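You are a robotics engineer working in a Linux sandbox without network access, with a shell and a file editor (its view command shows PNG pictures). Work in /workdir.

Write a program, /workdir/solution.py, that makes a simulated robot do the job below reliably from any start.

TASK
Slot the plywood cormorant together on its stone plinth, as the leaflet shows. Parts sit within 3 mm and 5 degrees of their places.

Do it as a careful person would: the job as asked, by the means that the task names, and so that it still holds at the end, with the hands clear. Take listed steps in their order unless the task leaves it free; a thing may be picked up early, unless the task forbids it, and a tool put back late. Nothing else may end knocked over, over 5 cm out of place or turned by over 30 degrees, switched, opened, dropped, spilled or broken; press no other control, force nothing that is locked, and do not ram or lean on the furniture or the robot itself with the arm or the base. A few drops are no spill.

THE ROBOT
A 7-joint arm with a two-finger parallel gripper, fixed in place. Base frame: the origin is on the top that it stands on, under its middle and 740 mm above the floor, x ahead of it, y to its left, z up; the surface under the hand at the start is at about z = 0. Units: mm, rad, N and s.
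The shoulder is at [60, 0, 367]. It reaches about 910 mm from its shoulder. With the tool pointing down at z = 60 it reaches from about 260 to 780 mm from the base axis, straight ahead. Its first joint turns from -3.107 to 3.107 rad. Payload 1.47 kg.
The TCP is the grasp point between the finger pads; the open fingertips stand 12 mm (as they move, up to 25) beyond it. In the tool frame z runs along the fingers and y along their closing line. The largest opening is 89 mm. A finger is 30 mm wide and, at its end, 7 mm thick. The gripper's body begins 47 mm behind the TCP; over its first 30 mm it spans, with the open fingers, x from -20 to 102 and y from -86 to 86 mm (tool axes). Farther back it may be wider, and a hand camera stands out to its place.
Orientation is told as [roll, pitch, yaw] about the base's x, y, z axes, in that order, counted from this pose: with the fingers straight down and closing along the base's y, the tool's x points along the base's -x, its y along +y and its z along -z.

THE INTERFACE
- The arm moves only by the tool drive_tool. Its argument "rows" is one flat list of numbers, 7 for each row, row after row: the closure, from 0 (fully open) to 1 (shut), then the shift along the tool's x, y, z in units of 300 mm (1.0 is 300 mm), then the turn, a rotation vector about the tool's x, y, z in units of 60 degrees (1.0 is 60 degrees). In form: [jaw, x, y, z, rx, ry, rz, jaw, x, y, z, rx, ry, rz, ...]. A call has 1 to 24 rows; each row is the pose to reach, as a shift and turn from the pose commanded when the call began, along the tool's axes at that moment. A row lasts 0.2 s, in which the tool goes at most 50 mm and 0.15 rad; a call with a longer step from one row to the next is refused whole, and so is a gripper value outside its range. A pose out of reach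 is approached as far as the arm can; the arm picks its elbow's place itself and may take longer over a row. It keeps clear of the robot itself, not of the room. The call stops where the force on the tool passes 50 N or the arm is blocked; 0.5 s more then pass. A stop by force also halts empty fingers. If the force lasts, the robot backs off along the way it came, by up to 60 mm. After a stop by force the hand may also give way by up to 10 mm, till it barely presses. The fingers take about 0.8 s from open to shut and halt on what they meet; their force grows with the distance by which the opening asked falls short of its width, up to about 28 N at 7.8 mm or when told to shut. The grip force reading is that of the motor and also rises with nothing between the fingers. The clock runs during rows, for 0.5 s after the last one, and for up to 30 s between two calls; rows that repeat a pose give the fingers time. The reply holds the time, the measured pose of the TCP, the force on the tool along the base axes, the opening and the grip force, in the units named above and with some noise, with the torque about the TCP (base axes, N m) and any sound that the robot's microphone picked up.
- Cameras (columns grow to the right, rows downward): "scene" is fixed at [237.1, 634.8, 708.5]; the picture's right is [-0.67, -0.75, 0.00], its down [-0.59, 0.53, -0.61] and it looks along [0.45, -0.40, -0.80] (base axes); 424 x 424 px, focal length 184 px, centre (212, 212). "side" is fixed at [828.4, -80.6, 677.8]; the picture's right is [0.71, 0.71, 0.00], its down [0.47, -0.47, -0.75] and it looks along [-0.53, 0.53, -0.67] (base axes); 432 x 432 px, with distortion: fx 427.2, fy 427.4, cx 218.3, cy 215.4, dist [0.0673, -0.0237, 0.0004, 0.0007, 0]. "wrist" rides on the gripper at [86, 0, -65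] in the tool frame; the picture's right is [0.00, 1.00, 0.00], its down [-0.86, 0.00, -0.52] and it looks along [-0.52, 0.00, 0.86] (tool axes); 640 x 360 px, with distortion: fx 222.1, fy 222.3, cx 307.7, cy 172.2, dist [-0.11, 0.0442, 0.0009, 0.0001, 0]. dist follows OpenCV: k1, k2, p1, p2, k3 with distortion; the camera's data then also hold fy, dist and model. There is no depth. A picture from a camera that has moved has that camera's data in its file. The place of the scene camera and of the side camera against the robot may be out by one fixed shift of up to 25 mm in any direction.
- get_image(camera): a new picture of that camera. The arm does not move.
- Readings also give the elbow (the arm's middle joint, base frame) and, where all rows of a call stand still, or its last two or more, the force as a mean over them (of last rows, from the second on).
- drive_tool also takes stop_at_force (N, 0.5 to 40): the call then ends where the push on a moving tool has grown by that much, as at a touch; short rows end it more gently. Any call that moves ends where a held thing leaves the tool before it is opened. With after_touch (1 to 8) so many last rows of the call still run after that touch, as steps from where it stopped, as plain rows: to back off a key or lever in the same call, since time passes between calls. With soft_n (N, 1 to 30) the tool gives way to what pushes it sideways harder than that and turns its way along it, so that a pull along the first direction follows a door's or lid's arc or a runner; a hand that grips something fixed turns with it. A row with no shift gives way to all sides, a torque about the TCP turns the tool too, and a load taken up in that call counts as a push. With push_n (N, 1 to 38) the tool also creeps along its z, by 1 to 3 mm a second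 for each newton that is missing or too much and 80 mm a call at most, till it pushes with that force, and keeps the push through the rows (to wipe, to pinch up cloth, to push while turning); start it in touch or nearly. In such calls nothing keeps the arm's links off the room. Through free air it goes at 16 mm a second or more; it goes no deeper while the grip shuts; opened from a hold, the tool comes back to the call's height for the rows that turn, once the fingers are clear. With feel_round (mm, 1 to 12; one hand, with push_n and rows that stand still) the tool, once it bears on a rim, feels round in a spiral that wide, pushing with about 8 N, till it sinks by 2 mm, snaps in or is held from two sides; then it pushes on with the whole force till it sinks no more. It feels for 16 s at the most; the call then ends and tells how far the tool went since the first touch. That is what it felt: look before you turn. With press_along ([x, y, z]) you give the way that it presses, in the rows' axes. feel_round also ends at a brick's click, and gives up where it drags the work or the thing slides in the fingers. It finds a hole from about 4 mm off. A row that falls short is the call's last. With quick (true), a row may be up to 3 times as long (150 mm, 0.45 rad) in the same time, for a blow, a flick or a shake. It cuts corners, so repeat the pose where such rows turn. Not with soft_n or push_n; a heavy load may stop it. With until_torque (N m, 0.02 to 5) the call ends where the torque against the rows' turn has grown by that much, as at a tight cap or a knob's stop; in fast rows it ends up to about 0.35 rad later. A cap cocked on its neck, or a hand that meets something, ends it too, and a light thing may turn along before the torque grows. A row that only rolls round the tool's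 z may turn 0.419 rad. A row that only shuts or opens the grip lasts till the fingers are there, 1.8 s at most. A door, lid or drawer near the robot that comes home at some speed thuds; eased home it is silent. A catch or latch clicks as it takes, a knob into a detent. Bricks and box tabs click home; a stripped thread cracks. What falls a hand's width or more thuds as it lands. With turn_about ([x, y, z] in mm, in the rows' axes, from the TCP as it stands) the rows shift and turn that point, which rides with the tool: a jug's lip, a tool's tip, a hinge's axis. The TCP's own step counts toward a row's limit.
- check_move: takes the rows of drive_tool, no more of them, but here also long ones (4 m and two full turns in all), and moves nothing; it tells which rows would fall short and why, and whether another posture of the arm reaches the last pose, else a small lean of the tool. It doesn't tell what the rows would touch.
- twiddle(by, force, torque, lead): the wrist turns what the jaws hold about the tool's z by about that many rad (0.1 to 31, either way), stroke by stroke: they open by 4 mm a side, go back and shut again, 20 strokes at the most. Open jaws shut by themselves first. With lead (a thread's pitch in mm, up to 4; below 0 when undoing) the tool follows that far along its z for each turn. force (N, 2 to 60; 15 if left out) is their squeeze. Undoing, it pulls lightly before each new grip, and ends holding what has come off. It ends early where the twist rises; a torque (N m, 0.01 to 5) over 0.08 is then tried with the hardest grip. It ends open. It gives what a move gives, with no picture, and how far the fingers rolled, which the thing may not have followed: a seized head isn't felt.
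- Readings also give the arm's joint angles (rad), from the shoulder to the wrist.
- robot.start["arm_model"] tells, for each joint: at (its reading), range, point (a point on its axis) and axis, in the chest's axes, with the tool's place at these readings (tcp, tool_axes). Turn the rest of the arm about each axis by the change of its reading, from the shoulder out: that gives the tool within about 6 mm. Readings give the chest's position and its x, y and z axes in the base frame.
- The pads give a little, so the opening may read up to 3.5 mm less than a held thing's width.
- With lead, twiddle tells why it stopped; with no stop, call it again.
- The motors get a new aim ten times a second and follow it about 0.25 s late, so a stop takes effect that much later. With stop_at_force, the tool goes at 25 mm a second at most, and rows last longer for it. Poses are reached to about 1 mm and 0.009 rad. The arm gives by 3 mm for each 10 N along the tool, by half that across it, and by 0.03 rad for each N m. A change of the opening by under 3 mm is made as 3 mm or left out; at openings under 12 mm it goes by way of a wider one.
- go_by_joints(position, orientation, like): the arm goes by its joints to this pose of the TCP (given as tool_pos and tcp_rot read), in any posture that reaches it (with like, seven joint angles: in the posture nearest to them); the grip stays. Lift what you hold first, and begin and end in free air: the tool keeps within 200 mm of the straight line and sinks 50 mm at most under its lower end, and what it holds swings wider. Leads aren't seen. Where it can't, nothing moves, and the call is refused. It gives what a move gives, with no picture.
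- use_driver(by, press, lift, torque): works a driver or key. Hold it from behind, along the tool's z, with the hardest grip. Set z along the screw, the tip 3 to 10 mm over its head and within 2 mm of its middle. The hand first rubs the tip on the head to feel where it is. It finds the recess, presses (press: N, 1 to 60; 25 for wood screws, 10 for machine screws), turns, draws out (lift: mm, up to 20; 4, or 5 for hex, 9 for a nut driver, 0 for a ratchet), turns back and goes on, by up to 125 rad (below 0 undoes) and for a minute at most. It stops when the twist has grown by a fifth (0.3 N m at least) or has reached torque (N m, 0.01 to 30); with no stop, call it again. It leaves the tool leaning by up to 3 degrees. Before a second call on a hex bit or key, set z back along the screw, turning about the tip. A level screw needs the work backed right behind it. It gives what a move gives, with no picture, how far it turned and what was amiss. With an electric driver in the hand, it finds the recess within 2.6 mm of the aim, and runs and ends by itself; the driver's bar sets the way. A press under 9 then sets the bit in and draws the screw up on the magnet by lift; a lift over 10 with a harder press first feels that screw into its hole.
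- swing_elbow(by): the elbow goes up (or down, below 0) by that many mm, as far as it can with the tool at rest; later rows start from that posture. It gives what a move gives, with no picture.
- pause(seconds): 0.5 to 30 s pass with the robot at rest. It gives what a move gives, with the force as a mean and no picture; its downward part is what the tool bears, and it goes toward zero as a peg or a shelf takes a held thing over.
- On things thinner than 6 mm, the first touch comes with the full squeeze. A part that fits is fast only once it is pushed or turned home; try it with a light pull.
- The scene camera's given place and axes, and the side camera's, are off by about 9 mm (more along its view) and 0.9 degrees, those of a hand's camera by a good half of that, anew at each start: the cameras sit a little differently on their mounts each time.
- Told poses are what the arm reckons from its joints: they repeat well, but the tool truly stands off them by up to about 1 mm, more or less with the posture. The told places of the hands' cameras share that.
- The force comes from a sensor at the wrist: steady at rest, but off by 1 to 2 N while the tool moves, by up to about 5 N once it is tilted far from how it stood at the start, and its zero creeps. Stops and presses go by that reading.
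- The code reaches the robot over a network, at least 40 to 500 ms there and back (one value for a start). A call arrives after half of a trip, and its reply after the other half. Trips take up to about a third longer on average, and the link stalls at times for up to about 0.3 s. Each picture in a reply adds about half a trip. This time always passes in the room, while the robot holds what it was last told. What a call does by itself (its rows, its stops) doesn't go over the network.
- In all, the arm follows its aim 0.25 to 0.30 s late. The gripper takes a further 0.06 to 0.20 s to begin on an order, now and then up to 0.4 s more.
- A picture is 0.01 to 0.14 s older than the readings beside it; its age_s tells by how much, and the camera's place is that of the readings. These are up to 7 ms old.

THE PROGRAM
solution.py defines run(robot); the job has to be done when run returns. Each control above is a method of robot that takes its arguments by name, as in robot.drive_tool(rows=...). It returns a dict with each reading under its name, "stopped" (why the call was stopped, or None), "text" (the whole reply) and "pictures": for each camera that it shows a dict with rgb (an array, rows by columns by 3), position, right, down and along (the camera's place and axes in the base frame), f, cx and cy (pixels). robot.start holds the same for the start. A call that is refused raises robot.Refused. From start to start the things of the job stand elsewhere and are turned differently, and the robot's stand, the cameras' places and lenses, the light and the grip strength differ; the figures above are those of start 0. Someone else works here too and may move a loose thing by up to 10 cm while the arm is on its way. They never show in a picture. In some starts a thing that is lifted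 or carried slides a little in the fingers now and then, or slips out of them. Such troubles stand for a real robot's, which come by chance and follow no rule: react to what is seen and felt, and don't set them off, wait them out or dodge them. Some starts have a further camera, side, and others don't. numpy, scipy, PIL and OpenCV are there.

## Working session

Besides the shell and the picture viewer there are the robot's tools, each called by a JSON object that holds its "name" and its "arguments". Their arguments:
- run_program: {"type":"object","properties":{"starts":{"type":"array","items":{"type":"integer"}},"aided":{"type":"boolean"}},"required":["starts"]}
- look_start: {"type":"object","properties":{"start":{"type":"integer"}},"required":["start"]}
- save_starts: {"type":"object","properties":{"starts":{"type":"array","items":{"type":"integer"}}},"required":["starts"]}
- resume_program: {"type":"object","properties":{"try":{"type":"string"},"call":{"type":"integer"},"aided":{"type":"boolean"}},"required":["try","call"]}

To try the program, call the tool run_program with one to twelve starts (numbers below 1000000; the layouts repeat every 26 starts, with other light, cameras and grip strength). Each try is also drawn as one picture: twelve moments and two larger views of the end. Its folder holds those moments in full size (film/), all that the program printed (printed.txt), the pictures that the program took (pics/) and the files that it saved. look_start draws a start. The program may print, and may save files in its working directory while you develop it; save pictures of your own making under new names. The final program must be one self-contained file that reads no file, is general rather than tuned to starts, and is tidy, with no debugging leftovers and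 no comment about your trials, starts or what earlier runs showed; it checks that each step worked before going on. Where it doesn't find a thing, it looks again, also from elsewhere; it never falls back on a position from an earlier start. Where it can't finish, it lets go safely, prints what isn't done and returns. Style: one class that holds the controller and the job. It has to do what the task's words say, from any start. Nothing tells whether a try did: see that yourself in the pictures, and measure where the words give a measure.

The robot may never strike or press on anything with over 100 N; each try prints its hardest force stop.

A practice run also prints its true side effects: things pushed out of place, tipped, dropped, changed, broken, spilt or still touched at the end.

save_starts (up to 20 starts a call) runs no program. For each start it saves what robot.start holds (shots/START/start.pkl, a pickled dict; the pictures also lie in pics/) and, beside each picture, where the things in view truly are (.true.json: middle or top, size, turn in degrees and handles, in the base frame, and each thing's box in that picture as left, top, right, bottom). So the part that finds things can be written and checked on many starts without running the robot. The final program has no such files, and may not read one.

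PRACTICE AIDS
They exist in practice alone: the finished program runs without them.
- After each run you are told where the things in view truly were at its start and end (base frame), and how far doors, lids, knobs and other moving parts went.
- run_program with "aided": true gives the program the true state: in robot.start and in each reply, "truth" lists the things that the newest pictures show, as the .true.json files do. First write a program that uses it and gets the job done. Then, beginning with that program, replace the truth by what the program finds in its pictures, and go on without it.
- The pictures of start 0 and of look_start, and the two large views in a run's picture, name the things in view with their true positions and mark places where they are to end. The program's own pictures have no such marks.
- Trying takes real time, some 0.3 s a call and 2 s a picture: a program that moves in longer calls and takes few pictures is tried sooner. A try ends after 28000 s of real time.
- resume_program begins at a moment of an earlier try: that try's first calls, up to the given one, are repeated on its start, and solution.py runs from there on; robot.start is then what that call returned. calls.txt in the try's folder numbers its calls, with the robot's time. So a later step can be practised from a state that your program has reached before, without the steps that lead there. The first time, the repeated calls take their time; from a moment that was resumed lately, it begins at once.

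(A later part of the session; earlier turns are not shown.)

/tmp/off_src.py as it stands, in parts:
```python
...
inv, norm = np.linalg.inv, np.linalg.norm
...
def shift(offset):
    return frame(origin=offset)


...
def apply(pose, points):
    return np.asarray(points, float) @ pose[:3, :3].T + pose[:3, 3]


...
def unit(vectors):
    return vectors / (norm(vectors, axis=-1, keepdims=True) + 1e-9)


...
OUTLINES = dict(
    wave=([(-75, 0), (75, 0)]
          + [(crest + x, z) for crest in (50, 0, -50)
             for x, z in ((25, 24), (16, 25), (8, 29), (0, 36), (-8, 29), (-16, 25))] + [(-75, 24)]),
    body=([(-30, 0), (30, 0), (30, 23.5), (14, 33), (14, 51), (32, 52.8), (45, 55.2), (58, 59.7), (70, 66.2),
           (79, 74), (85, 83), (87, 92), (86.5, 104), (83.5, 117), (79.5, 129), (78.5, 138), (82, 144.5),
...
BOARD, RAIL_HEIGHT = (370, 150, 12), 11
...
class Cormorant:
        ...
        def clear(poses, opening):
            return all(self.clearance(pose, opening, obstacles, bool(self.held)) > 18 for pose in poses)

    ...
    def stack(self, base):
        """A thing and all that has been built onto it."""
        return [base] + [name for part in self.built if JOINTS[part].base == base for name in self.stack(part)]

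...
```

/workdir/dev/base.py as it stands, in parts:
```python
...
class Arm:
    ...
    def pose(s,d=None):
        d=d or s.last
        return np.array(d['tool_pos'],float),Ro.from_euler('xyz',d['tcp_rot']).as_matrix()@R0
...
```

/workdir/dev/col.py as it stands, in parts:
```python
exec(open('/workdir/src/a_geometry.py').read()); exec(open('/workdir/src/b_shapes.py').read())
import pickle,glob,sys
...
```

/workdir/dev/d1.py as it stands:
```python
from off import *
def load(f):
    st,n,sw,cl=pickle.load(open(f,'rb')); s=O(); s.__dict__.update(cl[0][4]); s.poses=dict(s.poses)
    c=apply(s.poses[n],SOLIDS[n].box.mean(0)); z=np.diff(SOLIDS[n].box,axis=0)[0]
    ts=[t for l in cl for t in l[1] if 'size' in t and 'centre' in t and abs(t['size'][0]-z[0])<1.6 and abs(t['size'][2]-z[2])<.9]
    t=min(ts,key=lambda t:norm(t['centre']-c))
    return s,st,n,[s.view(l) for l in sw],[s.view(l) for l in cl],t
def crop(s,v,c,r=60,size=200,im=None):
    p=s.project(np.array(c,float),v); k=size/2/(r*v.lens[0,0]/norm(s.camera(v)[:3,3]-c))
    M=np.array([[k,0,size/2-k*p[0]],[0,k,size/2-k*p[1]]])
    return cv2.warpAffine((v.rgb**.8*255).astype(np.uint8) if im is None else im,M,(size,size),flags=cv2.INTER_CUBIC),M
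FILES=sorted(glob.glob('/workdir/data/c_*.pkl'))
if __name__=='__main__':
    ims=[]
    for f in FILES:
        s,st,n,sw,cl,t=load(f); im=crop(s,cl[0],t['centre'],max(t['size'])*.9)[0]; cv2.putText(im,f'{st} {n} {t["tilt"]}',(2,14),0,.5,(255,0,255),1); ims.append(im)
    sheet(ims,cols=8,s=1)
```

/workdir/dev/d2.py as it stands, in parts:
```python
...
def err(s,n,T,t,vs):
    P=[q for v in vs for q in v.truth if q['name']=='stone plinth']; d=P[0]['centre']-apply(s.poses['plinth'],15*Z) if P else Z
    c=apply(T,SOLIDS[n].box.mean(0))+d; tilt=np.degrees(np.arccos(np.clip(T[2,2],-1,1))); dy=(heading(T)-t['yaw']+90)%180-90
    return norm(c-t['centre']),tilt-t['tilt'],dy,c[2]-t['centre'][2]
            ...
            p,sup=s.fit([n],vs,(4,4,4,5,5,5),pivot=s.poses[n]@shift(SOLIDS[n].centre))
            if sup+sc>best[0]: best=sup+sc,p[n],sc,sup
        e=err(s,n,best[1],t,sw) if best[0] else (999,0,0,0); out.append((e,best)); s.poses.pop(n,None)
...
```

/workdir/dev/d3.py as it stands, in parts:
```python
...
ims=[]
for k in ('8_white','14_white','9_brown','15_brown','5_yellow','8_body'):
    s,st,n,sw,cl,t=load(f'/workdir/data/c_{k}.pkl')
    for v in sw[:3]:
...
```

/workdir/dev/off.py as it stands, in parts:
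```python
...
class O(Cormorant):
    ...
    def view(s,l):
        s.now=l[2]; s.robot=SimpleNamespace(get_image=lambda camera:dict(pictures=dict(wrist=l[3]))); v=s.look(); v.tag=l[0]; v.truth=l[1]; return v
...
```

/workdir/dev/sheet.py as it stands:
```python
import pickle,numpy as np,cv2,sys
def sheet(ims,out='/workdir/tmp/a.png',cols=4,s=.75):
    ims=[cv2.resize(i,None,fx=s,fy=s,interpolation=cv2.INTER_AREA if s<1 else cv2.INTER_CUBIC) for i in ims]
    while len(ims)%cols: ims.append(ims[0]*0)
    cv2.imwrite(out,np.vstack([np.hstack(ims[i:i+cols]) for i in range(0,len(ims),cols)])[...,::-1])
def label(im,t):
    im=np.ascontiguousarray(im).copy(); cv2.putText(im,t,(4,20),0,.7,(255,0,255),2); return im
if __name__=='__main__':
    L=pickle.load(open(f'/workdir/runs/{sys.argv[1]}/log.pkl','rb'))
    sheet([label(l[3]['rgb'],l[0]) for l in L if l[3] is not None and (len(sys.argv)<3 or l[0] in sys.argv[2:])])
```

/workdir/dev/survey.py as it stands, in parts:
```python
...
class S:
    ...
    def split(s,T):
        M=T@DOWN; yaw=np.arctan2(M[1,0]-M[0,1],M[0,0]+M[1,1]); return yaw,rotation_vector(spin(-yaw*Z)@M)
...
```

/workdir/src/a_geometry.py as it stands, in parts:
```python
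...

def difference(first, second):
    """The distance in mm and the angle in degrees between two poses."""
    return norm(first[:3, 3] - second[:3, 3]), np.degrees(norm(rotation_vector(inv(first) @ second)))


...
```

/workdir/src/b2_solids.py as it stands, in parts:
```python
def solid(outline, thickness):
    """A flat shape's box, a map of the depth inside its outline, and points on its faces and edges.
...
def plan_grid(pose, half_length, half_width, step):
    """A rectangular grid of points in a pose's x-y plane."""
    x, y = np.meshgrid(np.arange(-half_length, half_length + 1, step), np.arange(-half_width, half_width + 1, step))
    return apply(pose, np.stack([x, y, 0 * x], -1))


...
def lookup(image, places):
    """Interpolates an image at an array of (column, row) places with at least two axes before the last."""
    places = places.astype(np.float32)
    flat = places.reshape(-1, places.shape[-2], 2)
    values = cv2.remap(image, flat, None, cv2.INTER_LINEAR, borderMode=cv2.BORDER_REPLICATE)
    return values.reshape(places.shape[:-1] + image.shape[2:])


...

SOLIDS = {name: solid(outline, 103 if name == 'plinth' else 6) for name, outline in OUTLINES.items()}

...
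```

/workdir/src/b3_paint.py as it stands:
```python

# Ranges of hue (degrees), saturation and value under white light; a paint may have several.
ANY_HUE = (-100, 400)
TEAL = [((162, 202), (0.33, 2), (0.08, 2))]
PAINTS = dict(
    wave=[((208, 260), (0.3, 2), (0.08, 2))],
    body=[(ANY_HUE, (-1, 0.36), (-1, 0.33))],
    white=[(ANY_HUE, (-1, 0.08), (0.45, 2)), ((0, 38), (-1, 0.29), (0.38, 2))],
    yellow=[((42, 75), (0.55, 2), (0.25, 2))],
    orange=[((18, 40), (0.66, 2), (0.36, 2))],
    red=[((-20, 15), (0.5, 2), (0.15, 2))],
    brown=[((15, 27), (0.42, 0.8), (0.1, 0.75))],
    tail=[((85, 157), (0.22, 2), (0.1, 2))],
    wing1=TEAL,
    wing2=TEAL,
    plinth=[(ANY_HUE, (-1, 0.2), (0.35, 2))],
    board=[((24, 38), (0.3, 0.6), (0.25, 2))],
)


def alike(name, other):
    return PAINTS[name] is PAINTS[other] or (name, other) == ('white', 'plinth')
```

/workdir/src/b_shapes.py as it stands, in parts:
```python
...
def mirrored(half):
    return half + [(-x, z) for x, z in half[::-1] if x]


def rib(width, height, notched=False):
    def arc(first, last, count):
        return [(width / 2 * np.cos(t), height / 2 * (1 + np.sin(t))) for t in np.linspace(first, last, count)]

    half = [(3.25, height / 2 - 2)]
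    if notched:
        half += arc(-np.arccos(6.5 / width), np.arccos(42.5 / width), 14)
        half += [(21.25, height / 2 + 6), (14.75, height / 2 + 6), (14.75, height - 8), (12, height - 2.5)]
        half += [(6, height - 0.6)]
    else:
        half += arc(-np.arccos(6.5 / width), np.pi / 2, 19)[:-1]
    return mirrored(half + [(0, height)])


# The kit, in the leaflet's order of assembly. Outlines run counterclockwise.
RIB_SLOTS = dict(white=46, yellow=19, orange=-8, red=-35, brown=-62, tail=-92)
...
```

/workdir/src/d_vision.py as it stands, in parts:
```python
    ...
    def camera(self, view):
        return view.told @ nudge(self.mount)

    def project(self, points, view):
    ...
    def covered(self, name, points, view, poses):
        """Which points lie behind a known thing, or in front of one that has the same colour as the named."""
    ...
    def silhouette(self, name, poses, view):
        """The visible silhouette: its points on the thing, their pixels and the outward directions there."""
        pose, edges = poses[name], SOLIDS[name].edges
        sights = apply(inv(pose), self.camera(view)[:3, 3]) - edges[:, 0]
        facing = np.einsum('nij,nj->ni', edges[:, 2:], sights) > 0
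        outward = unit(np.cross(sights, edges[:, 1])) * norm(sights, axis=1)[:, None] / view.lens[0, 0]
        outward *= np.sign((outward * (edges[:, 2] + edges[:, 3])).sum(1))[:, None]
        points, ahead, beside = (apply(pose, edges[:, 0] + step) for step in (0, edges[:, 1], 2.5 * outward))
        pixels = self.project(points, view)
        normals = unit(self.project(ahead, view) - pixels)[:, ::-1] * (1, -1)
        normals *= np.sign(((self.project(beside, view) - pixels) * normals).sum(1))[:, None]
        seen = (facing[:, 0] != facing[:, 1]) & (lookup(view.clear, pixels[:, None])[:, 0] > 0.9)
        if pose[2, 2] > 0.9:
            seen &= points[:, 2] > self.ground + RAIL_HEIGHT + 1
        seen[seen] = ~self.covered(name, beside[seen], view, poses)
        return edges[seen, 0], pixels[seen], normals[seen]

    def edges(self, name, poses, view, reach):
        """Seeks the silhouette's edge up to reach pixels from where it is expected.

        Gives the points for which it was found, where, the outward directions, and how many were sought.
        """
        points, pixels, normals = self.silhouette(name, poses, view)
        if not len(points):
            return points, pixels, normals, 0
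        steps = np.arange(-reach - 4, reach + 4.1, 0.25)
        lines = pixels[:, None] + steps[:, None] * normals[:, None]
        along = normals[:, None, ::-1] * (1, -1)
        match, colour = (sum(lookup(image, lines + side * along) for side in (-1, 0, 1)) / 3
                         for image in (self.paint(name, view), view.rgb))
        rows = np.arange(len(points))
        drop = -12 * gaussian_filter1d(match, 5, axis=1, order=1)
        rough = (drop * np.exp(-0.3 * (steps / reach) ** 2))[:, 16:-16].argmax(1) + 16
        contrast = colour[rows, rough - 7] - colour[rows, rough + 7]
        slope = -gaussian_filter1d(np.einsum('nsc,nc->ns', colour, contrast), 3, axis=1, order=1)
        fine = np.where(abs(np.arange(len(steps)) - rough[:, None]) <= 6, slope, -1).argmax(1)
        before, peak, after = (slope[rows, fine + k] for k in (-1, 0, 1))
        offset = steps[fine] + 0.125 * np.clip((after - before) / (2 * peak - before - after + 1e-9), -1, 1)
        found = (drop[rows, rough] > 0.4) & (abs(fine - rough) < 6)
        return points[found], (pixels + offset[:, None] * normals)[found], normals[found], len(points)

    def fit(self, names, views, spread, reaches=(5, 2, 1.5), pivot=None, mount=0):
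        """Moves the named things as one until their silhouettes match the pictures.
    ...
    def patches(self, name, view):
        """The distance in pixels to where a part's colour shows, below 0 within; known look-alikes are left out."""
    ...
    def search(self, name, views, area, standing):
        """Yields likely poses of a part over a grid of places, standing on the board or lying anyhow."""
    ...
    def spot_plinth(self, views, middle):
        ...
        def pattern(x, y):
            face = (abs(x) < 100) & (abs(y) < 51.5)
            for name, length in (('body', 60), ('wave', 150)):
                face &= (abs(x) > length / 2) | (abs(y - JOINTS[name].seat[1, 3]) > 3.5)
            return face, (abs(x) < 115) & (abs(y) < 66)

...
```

```bash
cd /workdir/dev && cat > d4.py <<'E'
from d1 import *
R={**pickle.load(open('/workdir/data/poses0.pkl','rb')),**pickle.load(open('/workdir/data/poses1.pkl','rb'))}
S=[]
def face(s,n,vs,kind,st):
    sh=SOLIDS[n]; P=sh.inner[lookup(sh.depth,(sh.inner[:,::2]-sh.origin)[:,None])[:,0]>3]; T=s.poses[n]
    for v in vs:
        eye=apply(inv(T),s.camera(v)[:3,3]); Q=apply(T,P+3*np.sign(eye[1])*Y)
        if abs(unit(eye-sh.centre)[1])<.3: continue
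        if T[2,2]>.9: Q=Q[Q[:,2]>32]
        if len(Q)<5: continue
        px=s.project(Q,v); ok=(lookup(v.clear,px[:,None])[:,0]>.9)&~s.covered(n,Q,v,{k:p for k,p in s.poses.items() if k!=n})
        if ok.sum()>.7*len(Q): S.append((n,kind,st,np.median(lookup(v.rgb,px[ok][:,None])[:,0],0),s.white,v.bd))
def bg(s,vs,st):
    for v in vs:
        for n,G in (('board',plan_grid(s.board,360,140,8)),('table',np.vstack([plan_grid(s.board@shift((x,0,-12)),40,140,8) for x in(-430,430)])),('plinth',plan_grid(s.poses['plinth']@shift(30*Z),95,45,5))):
            px=s.project(G.reshape(-1,3),v); ok=lookup(v.clear,px[:,None])[:,0]>.9
            c=np.median(lookup(v.rgb,px[ok][:,None])[:,0],0) if ok.sum()>20 else None
            if n=='board': v.bd=c if c is not None else np.ones(3)*np.nan
            if c is not None: S.append((n,'bg',st,c,s.white,v.bd))
for f in FILES:
    s,st,n,sw,cl,t=load(f); bg(s,sw+cl,st)
    if R[f] is not None: s.poses[n]=R[f]; face(s,n,sw+cl,'drop',st)
for f in glob.glob('/workdir/runs/01[456]_*/log.pkl'):
    L=pickle.load(open(f,'rb')); st=f.split('/')[-2]
    for l in L:
        if l[0].startswith('loc_') or l[0].startswith('insp_'):
            s=O(); s.__dict__.update(l[4]); v=s.view(l); bg(s,[v],st)
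            for n in s.poses:
                if n!='plinth' and (n in s.built or n in s.racks and np.allclose(s.poses[n],s.racks[n],atol=3)) and norm(s.poses[n][:3,3]-v.told[:3,3])<350: face(s,n,[v],'stand',st)
pickle.dump(S,open('/workdir/data/col.pkl','wb')); print(len(S))
E
python d4.py; cat > d5.py <<'E'
import pickle,numpy as np,cv2
S=pickle.load(open('/workdir/data/col.pkl','rb'))
C=dict(wave=(40,80,255),body=(0,0,0),white=(255,0,255),yellow=(200,200,0),orange=(255,130,0),red=(255,0,0),brown=(100,50,20),tail=(0,170,0),wing1=(0,160,160),wing2=(0,160,160),board=(130,130,130),table=(150,220,150),plinth=(100,180,255))
im=np.full((1000,1500,3),255,np.uint8)
def hsv(c): h=cv2.cvtColor(np.float32(c)[None,None],cv2.COLOR_RGB2HSV)[0,0]; h[0]=(h[0]+40)%360-40; return h
for x in range(-20,81,10):
    for o in (0,750): cv2.line(im,(o+(x+20)*7,0),(o+(x+20)*7,1000),(225,)*3); cv2.putText(im,str(x),(o+(x+20)*7,495),0,.4,(0,0,0))
for y in range(11):
    for o in (0,500): cv2.line(im,(0,o+480-y*45),(1500,o+480-y*45),(225,)*3); cv2.putText(im,str(y/10),(0,o+480-y*45),0,.4,(0,0,0))
for n,k,st,c,w,b in sorted(S,key=lambda r:r[1]!='bg'):
    if np.isnan(b).any(): continue
    for o,h in ((0,hsv(c/w)),(750,hsv(c/b*(.55,.43,.31)))):
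        if -20<h[0]<85:
            for oy,y in ((0,h[1]),(500,h[2])): cv2.circle(im,(int(o+(h[0]+20)*7),int(oy+480-y*450)),3 if k=='drop' else 1,C[n],1)
cv2.imwrite('/workdir/tmp/a.png',im[...,::-1])
for n in C:
    H=np.array([hsv(c/w) for m,k,st,c,w,b in S if m==n]); print(n,len(H),np.percentile(H,[.5,3,50,97,99.5],axis=0).T.round(2).tolist())
E
python d5.py
```

```text
4294
wave 56 [[217.92, 217.99, 222.22, 224.88, 226.01], [0.42, 0.5, 0.65, 0.73, 0.74], [0.14, 0.17, 0.32, 0.75, 0.8]]
body 129 [[-29.39, -8.57, 18.7, 269.86, 309.58], [0.03, 0.04, 0.11, 0.2, 0.3], [0.1, 0.11, 0.18, 0.32, 0.46]]
white 39 [[18.0, 21.48, 30.72, 45.18, 125.51], [0.01, 0.02, 0.17, 0.32, 0.39], [0.29, 0.32, 0.6, 0.86, 0.93]]
yellow 119 [[38.95, 41.01, 43.85, 54.08, 54.93], [0.64, 0.72, 0.85, 0.88, 0.89], [0.31, 0.39, 0.65, 0.87, 0.92]]
orange 119 [[22.1, 23.41, 26.07, 34.86, 36.24], [0.74, 0.79, 0.87, 0.9, 0.91], [0.34, 0.42, 0.58, 0.87, 0.91]]
red 147 [[4.8, 5.5, 6.62, 7.95, 10.38], [0.67, 0.72, 0.8, 0.84, 0.85], [0.17, 0.2, 0.48, 0.76, 0.81]]
brown 147 [[16.01, 18.39, 22.05, 25.59, 30.35], [0.1, 0.57, 0.67, 0.77, 0.79], [0.13, 0.16, 0.29, 0.57, 0.63]]
tail 178 [[107.24, 117.19, 135.11, 150.26, 150.95], [0.38, 0.41, 0.48, 0.55, 0.56], [0.13, 0.15, 0.28, 0.6, 0.64]]
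wing1 96 [[165.36, 168.07, 181.17, 186.02, 186.21], [0.47, 0.49, 0.61, 0.67, 0.67], [0.12, 0.16, 0.35, 0.74, 0.79]]
wing2 93 [[166.08, 167.35, 179.25, 185.34, 185.67], [0.48, 0.51, 0.58, 0.64, 0.65], [0.14, 0.16, 0.31, 0.62, 0.64]]
board 1096 [[25.27, 28.7, 31.6, 34.02, 40.62], [0.29, 0.35, 0.4, 0.45, 0.49], [0.41, 0.44, 0.55, 0.69, 0.74]]
table 1078 [[24.8, 36.5, 41.85, 56.35, 80.8], [0.14, 0.18, 0.26, 0.33, 0.73], [0.33, 0.65, 0.82, 0.97, 1.0]]
plinth 997 [[-36.7, -25.68, 32.41, 277.87, 314.75], [0.0, 0.0, 0.03, 0.37, 0.53], [0.32, 0.41, 0.7, 0.88, 0.93]]
```

View /workdir/tmp/a.png

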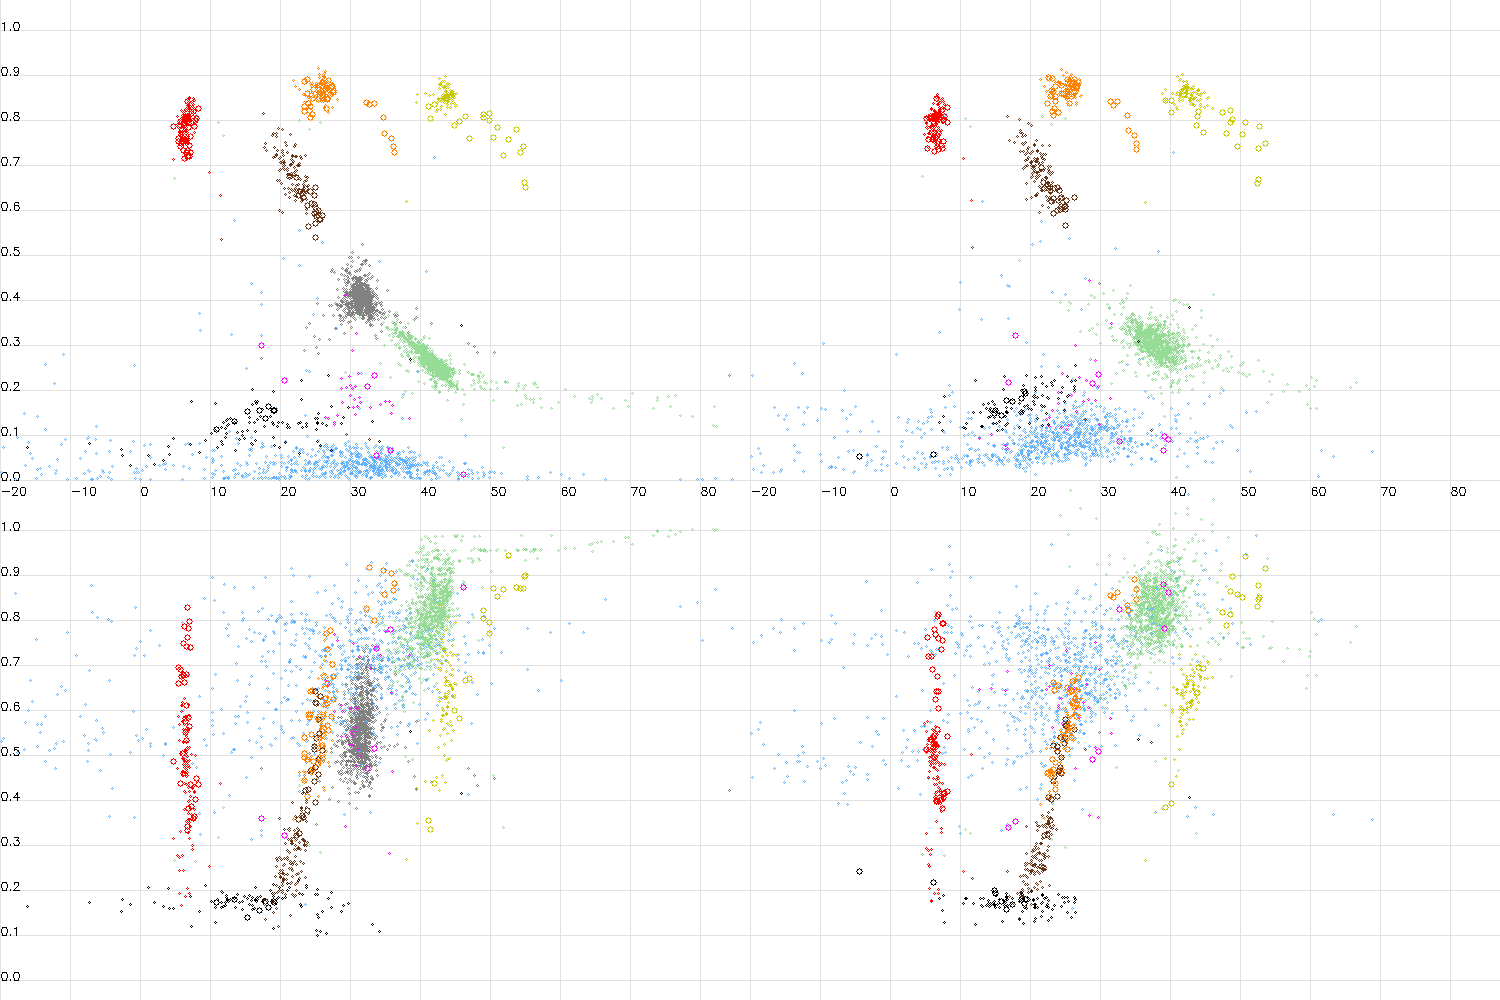

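```bash
cd /workdir && python - <<'E'
p='src/b3_paint.py'; s=open(p).read()
a=s.index("    body=["); b=s.index("    tail=[")
s=s[:a]+'''    body=[(ANY_HUE, (-1, 0.36), (-1, 0.33)), ((-100, 25), (-1, 0.25), (-1, 0.48))],
    white=[(ANY_HUE, (-1, 0.13), (0.45, 2)), ((0, 38), (-1, 0.22), (0.38, 2)), ((0, 34), (-1, 0.29), (0.33, 2))],
    yellow=[((37, 75), (0.6, 2), (0.25, 2)), ((47, 75), (0.45, 2), (0.7, 2))],
    orange=[((18, 32), (0.72, 2), (0.36, 2)), ((26, 41), (0.62, 2), (0.7, 2))],
    red=[((-20, 15), (0.5, 2), (0.12, 2))],
    brown=[((14, 28), (0.5, 0.82), (0.1, 0.75))],
'''+s[b:]
s=s.replace("(0.33, 2), (0.08, 2))]","(0.33, 2), (0.05, 2))]")
open(p,'w').write(s)
E
cd dev && cat > d6.py <<'E'
from d2 import *
ims=[]
for k in sys.argv[1:]:
    s,st,n,sw,cl,t=load(f'/workdir/data/c_{k}.pkl'); del s.poses[n]
    sc,s.poses[n]=max(s.search(n,cl,plan_grid(shift(t['centre']),70,70,4),False),key=lambda r:r[0]); e0=err(s,n,s.poses[n],t,sw)
    p,sup=s.fit([n],cl,(4,4,4,5,5,5),pivot=s.poses[n]@shift(SOLIDS[n].centre)); s.poses.update(p)
    print(k,np.array(e0),np.array(err(s,n,p[n],t,sw)),sup)
    for v in (cl*2)[:4]:
        im,M=crop(s,v,t['centre'],max(t['size'])*.65,size=380)
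        for P,c in ((s.silhouette(n,s.poses,v)[1],(255,0,255)),(s.edges(n,s.poses,v,1.5)[1],(0,255,0))):
            for p in P: cv2.circle(im,tuple(np.round((M@np.r_[p,1])*16).astype(int)),24,c,-1,cv2.LINE_AA,4)
        ims.append(im)
sheet(ims,cols=4,s=1)
E
python d6.py 2_yellow 8_white 9_wing2 12_brown
```

```text
2_yellow [ 4.74  1.62 -1.71  4.55] [ 4.6  -0.07 -0.4   4.17] 0.6340782122905028
8_white [4.58 2.36 0.07 4.44] [ 3.69 -0.59 -6.08  3.41] 0.6134020618556701
9_wing2 [ 2.14 -2.49 -0.36  1.57] [ 4.04 -4.44 -0.55  3.78] 0.718213058419244
12_brown [ 3.81  4.18 -3.19  3.71] [ 2.47 -0.77  0.04  2.36] 0.5130890052356021
```

View /workdir/tmp/a.png

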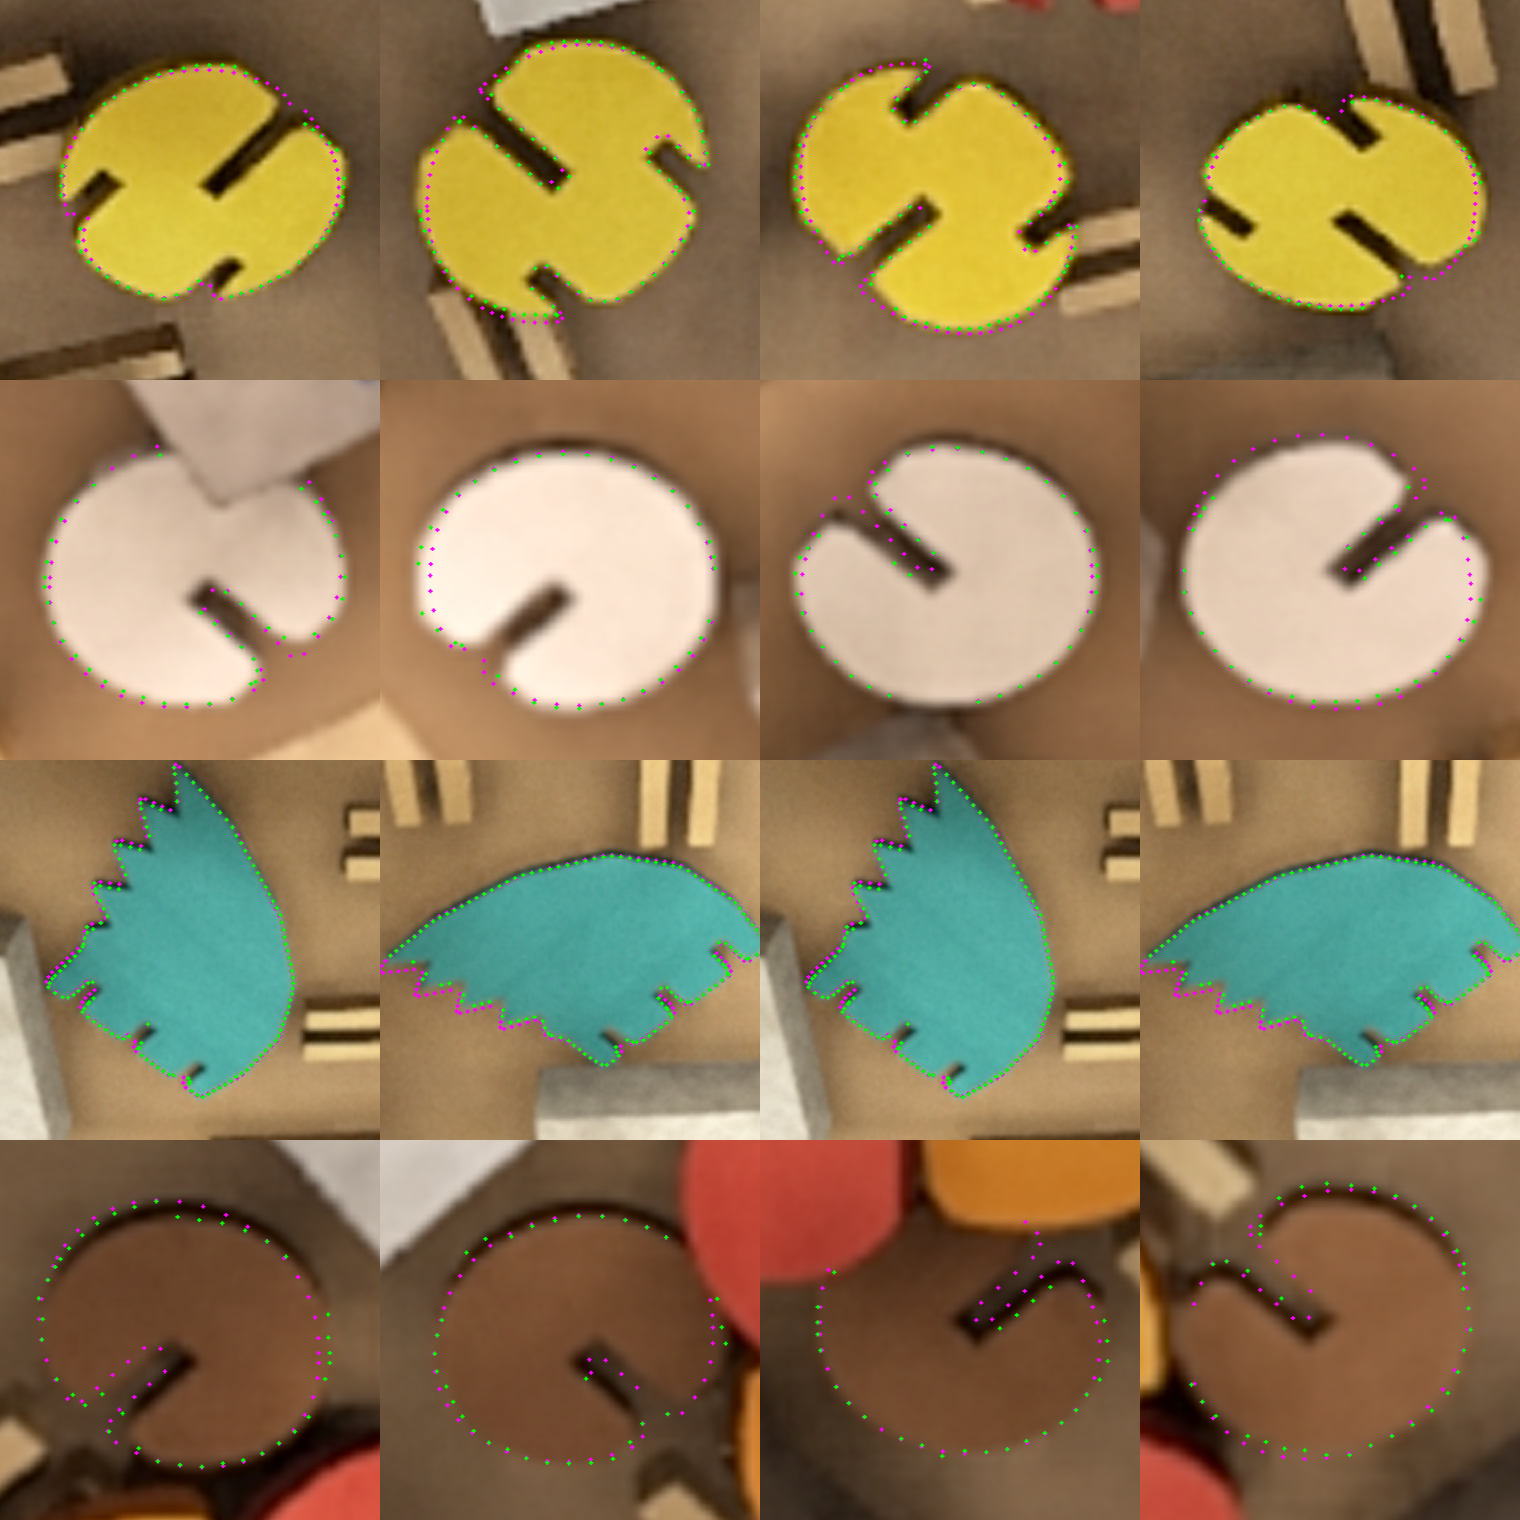

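```bash
cd /workdir && python - <<'E'
p='src/d_vision.py'; s=open(p).read()
s=s.replace('''        """The visible silhouette: its points on the thing, their pixels and the outward directions there."""''','''        """The visible silhouette: its points on the thing, their pixels and the outward directions there.

        A lying part's rim is in shade, so the outline of its upper face stands in.
        """''')
s=s.replace("outward *= np.sign((outward * (edges[:, 2] + edges[:, 3])).sum(1))[:, None]","outward *= np.sign((outward * (edges[:, 2] + edges[:, 3] * (not lying(pose)))).sum(1))[:, None]")
s=s.replace('''        seen = (facing[:, 0] != facing[:, 1]) & (lookup(view.clear, pixels[:, None])[:, 0] > 0.9)
        if pose[2, 2] > 0.9:
            seen &= points[:, 2] > self.ground + RAIL_HEIGHT + 1
''','''        if lying(pose):
            seen = facing[:, 1] & (edges[:, 3, 1] * pose[2, 1] > 0.1)
            poses = {other: poses[other] for other in poses if other != name}
        else:
            seen = (facing[:, 0] != facing[:, 1]) & (points[:, 2] > self.ground + RAIL_HEIGHT + 1)
        seen &= lookup(view.clear, pixels[:, None])[:, 0] > 0.9
''')
s=s.replace('''        rows = np.arange(len(points))
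        drop''','''        if lying(poses[name]):
            match = unit_peak(match * colour.max(2))
        rows = np.arange(len(points))
        drop''').replace("match = unit_peak(match * colour.max(2))","match *= colour.max(2) / ((match * colour.max(2)).max(1, keepdims=True) + 0.02)")
open(p,'w').write(s)
p='src/a_geometry.py'; s=open(p).read()
s=s.replace("def difference(",'''def lying(pose):
    return abs(pose[2, 1]) > 0.65


def difference(''')
open(p,'w').write(s)
E
cd dev; cat > d7.py <<'E'
from d2 import *
ims=[]
for k in sys.argv[1:]:
    s,st,n,sw,cl,t=load(f'/workdir/data/c_{k}.pkl'); del s.poses[n]
    sc,s.poses[n]=max(s.search(n,cl,plan_grid(shift(t['centre']),70,70,4),False),key=lambda r:r[0])
    for _ in range(2): p,sup=s.fit([n],cl,(4,4,4,5,5,5),pivot=s.poses[n]@shift(SOLIDS[n].centre)); s.poses.update(p)
    print(k,np.array(err(s,n,p[n],t,sw)),'%.2f'%sup); T=p[n]; b=SOLIDS[n].box; c=b.mean(0); W=500; k_=W/(max(b[1]-b[0])+10)
    x,z=np.meshgrid((np.arange(W)-W/2)/k_+c[0],(W/2-np.arange(W))/k_+c[2]); G=apply(T,np.stack([x,0*x+3*np.sign(T[2,1]),z],-1))
    im=np.mean([cv2.remap(v.rgb,np.float32(s.project(G,v)),None,cv2.INTER_CUBIC) for v in cl],0); im=np.ascontiguousarray((np.clip(im/im.max(),0,1)**.9*255).astype(np.uint8))
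    f=lambda P:np.round(np.c_[(P[:,0]-c[0])*k_+W/2,W/2-(P[:,1]-c[2])*k_]*16).astype(np.int32)
    for g in range(-150,170,10):
        for h in range(-10,170,10): cv2.circle(im,tuple(f(np.array([[g,h]]))[0]),16,(255,255,255),-1,cv2.LINE_AA,4)
    cv2.polylines(im,[f(np.array(OUTLINES[n],float))],True,(0,0,255),1,cv2.LINE_AA,4); ims.append(caption(im,k))
sheet(ims,cols=3,s=1)
E
python d7.py 2_yellow 8_white 2_white 12_brown 14_red 11_orange 15_tail 5_wing1 14_wing1
```

```text
2_yellow [ 1.93  0.86 -0.17  1.83] 0.77
8_white [ 1.93  0.39 -0.04  1.9 ] 0.77
2_white [ 2.06 -0.24  0.15  1.74] 0.77
12_brown [1.81 1.92 0.38 1.42] 0.77
14_red [ 0.98  0.44 -0.27  0.85] 0.66
11_orange [ 2.11  0.74 -0.52  1.64] 0.68
15_tail [ 2.23  0.5  -0.4   1.68] 0.95
5_wing1 [ 1.94 -0.43 -0.27  0.9 ] 0.96
14_wing1 [0.4  0.19 0.11 0.29] 0.83
```

View /workdir/tmp/a.png

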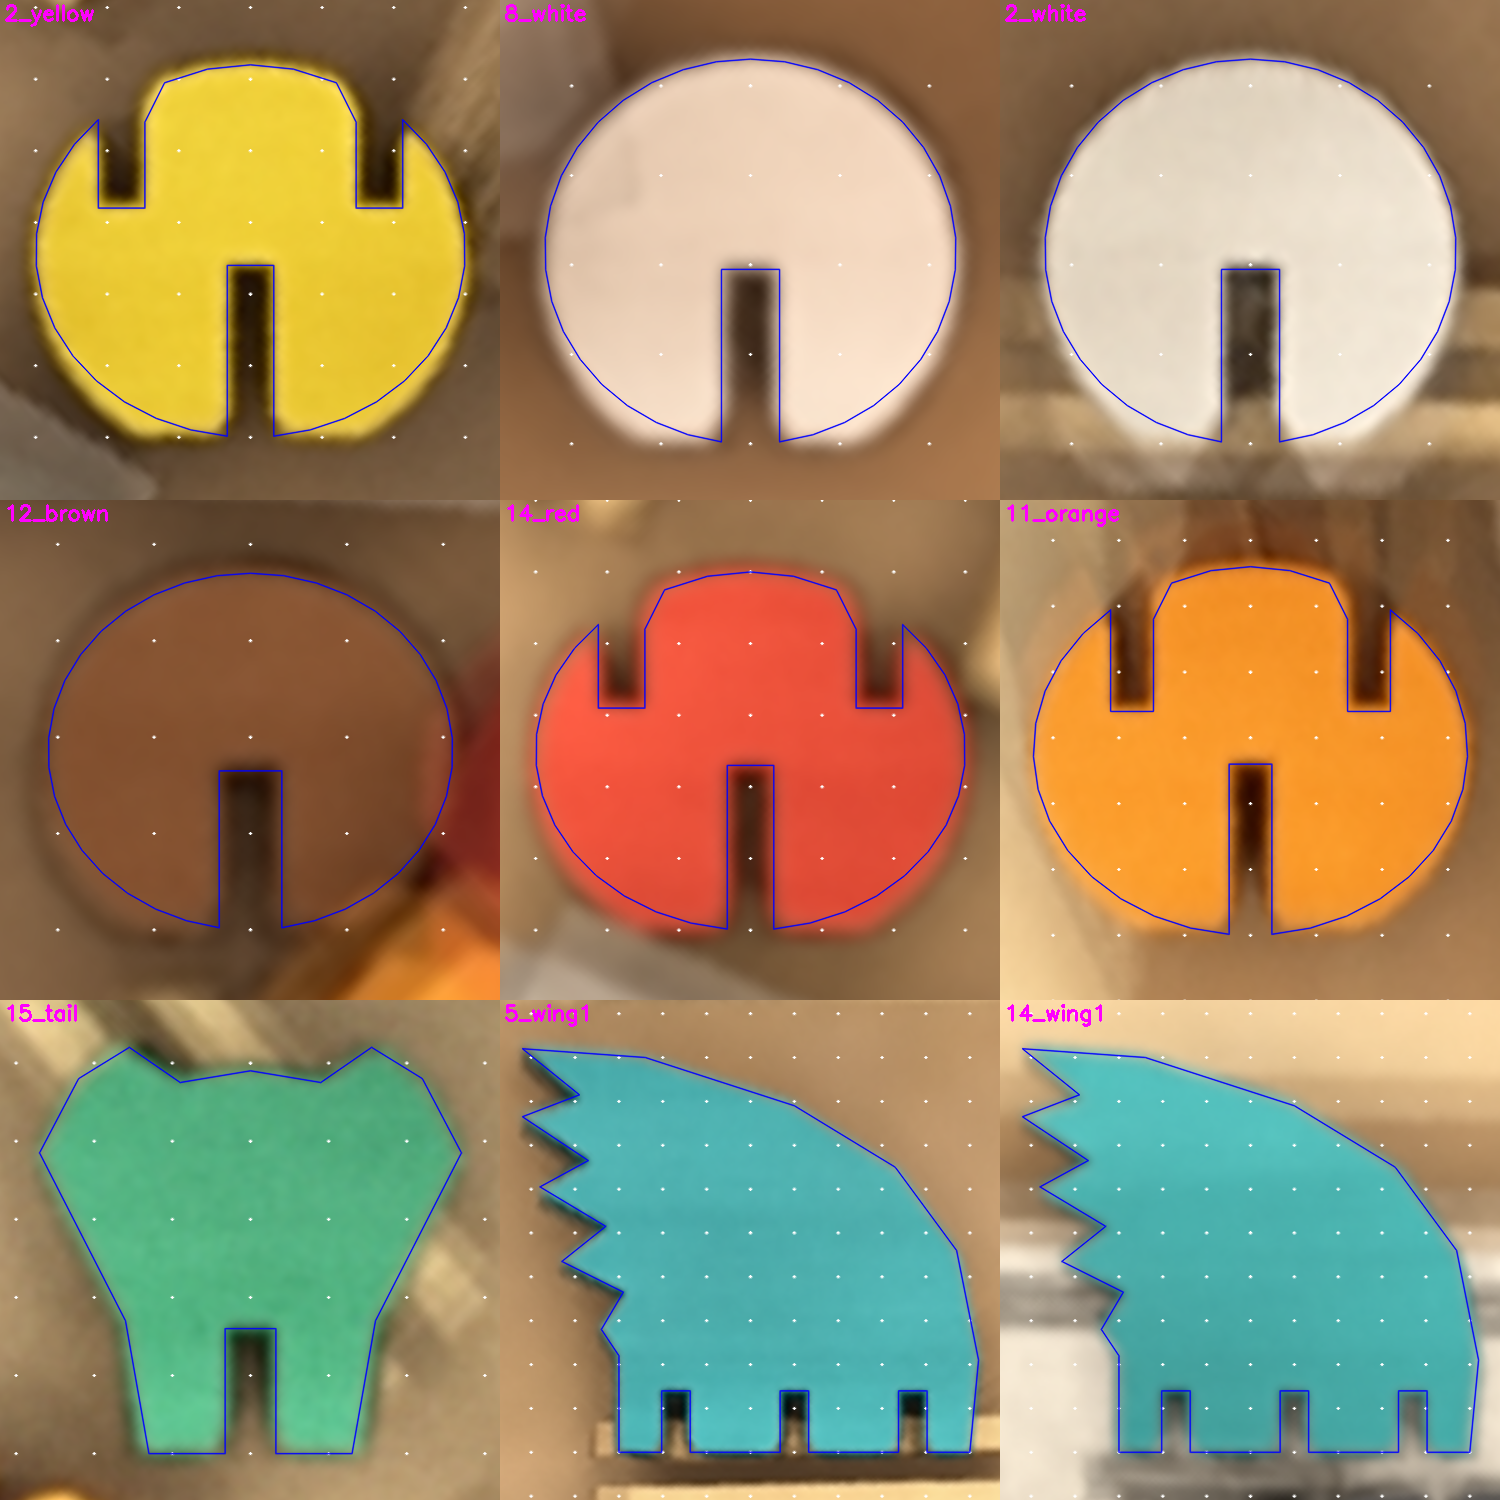

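```bash
cd /workdir && python - <<'E'
p='src/b_shapes.py'; s=open(p).read()
a=s.index("def rib("); b=s.index("# The kit")
s=s[:a]+'''def rib(width, height, notched=False):
    """An ellipse with a flat foot and a slot up to its middle; some have two notches for the wings."""
    radius = height / (1 + np.sqrt(0.75))
    middle, last = height - radius, np.arccos(42.5 / width) if notched else np.pi / 2
    half = [(3.25, middle), (3.25, 1.5), (4.5, 0)]
    half += [(width / 2 * np.cos(t), middle + radius * np.sin(t)) for t in np.linspace(-np.pi / 3, last, 14)]
    if notched:
        half += [(21.25, middle + 8), (14.75, middle + 8), (14.75, height - 6.5), (12.5, height - 2.5),
                 (6, height - 0.6), (0, height)]
    return mirrored(half)


'''+s[b:]
s=s.replace("for x, z in half[::-1] if x]","for x, z in half[::-1] if x > 0.1]")
open(p,'w').write(s)
E
cd dev; cat > d8.py <<'E'
from off import *
for dims in ((200,103),(199,102),(200,102),(200,104)):
  OUTLINES['plinth']=[(-dims[0]/2,0),(dims[0]/2,0),(dims[0]/2,30),(-dims[0]/2,30)]; SOLIDS['plinth']=solid(OUTLINES['plinth'],dims[1]); out=[]
  for f in sorted(glob.glob('/workdir/data/ex_*.pkl')):
    L=pickle.load(open(f,'rb')); s=O(); s.__dict__.update(L[-1][4]); vs=[s.view(l) for l in L]
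    p,sup=s.fit(['plinth'],vs,(10,10,3,0,0,5),(10,6,3,1.5),mount=(6,6,6,1,1,1)); s.poses.update(p); m=[]
    for v in vs:
        P,px,nr,_=s.edges('plinth',s.poses,v,1.5); r=((px-s.project(apply(p['plinth'],P),v))*nr).sum(1); m+=[(a[2]>29,abs(a[0])>dims[0]/2-.1,b) for a,b in zip(P,r)]
    m=np.array(m); out.append([p['plinth'][2,3],sup,s.mount[2]]+[np.median(m[(m[:,0]==a)&(m[:,1]==b),2]) for a in(1,0) for b in (1,0)])
  print(dims,np.nanmean(out,0),np.nanstd(out,0))
E
python d8.py 2>&1 | grep -v Warn
```

```text
  return _methods._mean(a, axis=axis, dtype=dtype,
  ret = ret.dtype.type(ret / rcount)
  print(dims,np.nanmean(out,0),np.nanstd(out,0))
  var = nanvar(a, axis=axis, dtype=dtype, out=out, ddof=ddof,
(200, 103) [10.99  0.96  1.89  0.02 -0.02 -0.98   nan] [0.33 0.01 5.17 0.03 0.02 0.14  nan]
(199, 102) [11.18  0.97  2.75 -0.01  0.07 -0.65   nan] [0.27 0.01 5.2  0.02 0.02 0.12  nan]
(200, 102) [11.28  0.96  1.89 -0.09  0.13 -0.7    nan] [0.34 0.01 5.25 0.03 0.03 0.14  nan]
(200, 104) [10.73  0.95  1.78  0.16 -0.16 -1.2    nan] [0.6  0.01 5.1  0.05 0.02 0.19  nan]
```

```bash
cd /workdir && sed -i "s/103 if name == 'plinth'/102 if name == 'plinth'/" src/b2_solids.py && sed -i "s/abs(y) < 51.5/abs(y) < 51/" src/d_vision.py && cd dev && sed -i "s/d=P\[0\]\['centre'\]-apply(s.poses\['plinth'\],15\*Z) if P else Z/d=(P[0]['centre']-apply(s.poses['plinth'],15*Z))*(1,1,0) if P else 0/; s/if sup+sc>best\[0\]: best=sup+sc,/if sup+.3*sc>best[0]: best=sup+.3*sc,/" d2.py && export OMP_NUM_THREADS=1 OPENBLAS_NUM_THREADS=1; (python d2.py 0 > /tmp/o0 2>&1 & python d2.py 1 > /tmp/o1 2>&1; wait); cat /tmp/o0 /tmp/o1 | grep "BAD\|LOST"; cat /tmp/o0 /tmp/o1 | grep -v "BAD" | sed 's/.*close//' | tr -d '[]' | awk '{d+=$1; z+=$4; zz+=$4*$4; n++; printf "%s ", $6} END {print "\n", d/n,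 z/n, sqrt(zz/n), n}'
```

```text
11 white 166 sweep [596. -68.] 0.62 0.49 14s close [ 1.  0.  0. -0.] 0.65 0.79  LOST
12 wing1 6 sweep [105. 107.] 0.53 0.76 9s close [105. 107.  15. -26.] 0.64 0.87 BAD LOST
2 brown 0 sweep [  3. 176.] 0.44 0.76 14s close [  3. 180.  -1.  -2.] 0.58 0.82 BAD 
11 wave 0 sweep [ 34. 114.] 0.51 0.15 11s close [1. 0. 0. 1.] 0.62 0.99  LOST
12 wing2 96 sweep [ 1. -0.] 0.25 0.83 14s close [108. -73.  14.  57.] 0.34 0.16 BAD 
14 white 145 sweep [293.  -9.] 0.76 0.47 14s close [ 1. -1.  0. -1.] 0.82 0.86  LOST
15 white 0 sweep [416. 111.] 0.66 0.65 15s close [ 2. 40. -0. -0.] 0.60 0.86 BAD LOST
15 wing2 90 sweep [ 70. -37.] 0.38 0.11 16s close [30. -1. 13.  7.] 0.33 0.89 BAD LOST
2 red 0 sweep [15. 62.] 0.45 0.33 5s close [ 11.  62. -31. -11.] 0.57 0.31 BAD 
2 white 116 sweep [359. -30.] 0.73 0.51 15s close [ 1. -0. -0.  1.] 0.86 0.90  LOST
8 white 90 sweep [360.  16.] 0.61 0.55 17s close [ 1. -0.  0.  1.] 0.84 1.00  LOST
0.61 0.88 0.87 0.79 0.87 0.71 0.94 0.85 0.84 0.90 0.93 0.77 0.83 0.85 0.71 0.95 0.87 0.96 0.86 0.99 0.84 0.96 0.88 0.71 0.78 0.94 0.83 0.82 0.81 0.93 0.75 0.93 0.99 0.78 0.89 0.81 0.83 0.84 0.55 0.69 0.90 0.86 0.90 0.86 0.92 0.90 0.81 0.95 0.90 0.90 0.81 0.72 0.85 1.00 0.94 0.79 0.89 0.79 
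 1.10345 -0.0344828 0.809427 58
```

```bash
cd /workdir/dev; cat > d9.py <<'E'
from d2 import *
ims=[]
for k in ('11_white','14_white','15_white','2_white','8_white'):
    s,st,n,sw,cl,t=load(f'/workdir/data/c_{k}.pkl'); del s.poses[n]
    R=list(s.search(n,sw,plan_grid(s.board,500,280,5),False)); print(k,apply(inv(s.board),t['centre']).round(),[(round(float(a),2),apply(inv(s.board)@T,SOLIDS[n].centre).round().tolist()) for a,T in R],apply(inv(s.board),s.walls[0][:3,3]).round())
    for v in sw:
        p=(s.patches(n,v)<0)[...,None]*v.clear[...,None]; im=(v.rgb**.8*255*.7*(1-p)+p*np.array([0,255,0])).astype(np.uint8)
        cv2.circle(im,tuple(s.project(np.array(t['centre']),v).astype(int)),25,(255,0,255),2)
        for a,T in R: cv2.circle(im,tuple(s.project(apply(T,SOLIDS[n].centre),v).astype(int)),15,(255,0,0),2)
        ims.append(im)
sheet(ims,cols=4,s=.6)
E
python d9.py
```

```text
11_white [186.  59.  22.] [(0.86, [401.0, 31.0, 101.0]), (0.52, [233.0, -219.0, 38.0]), (0.62, [-302.0, -280.0, 93.0]), (0.54, [9.0, -242.0, 6.0])] [   0. -160.    0.]
14_white [206. 121.  20.] [(0.76, [487.0, 23.0, 18.0]), (0.54, [228.0, -233.0, 101.0]), (0.61, [-316.0, -262.0, 98.0]), (0.82, [311.0, 256.0, 8.0])] [   0. -160.    0.]
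15_white [-291. -109.   22.] [(0.73, [-444.0, -27.0, 64.0]), (0.66, [-14.0, 198.0, 47.0]), (0.56, [308.0, 227.0, 98.0]), (0.46, [200.0, -216.0, 113.0])] [  0. 160.   0.]
2_white [-307.  -90.   13.] [(0.8, [-397.0, -37.0, 114.0]), (0.71, [223.0, 275.0, 21.0]), (0.73, [-338.0, 265.0, 36.0]), (0.57, [-352.0, 256.0, 98.0])] [  0. 160.   0.]
8_white [-116. -106.    3.] [(0.84, [-470.0, -84.0, 36.0]), (0.61, [48.0, 214.0, 10.0]), (0.55, [213.0, 249.0, -1.0]), (0.58, [-280.0, 249.0, 107.0])] [  0. 160.   0.]
```

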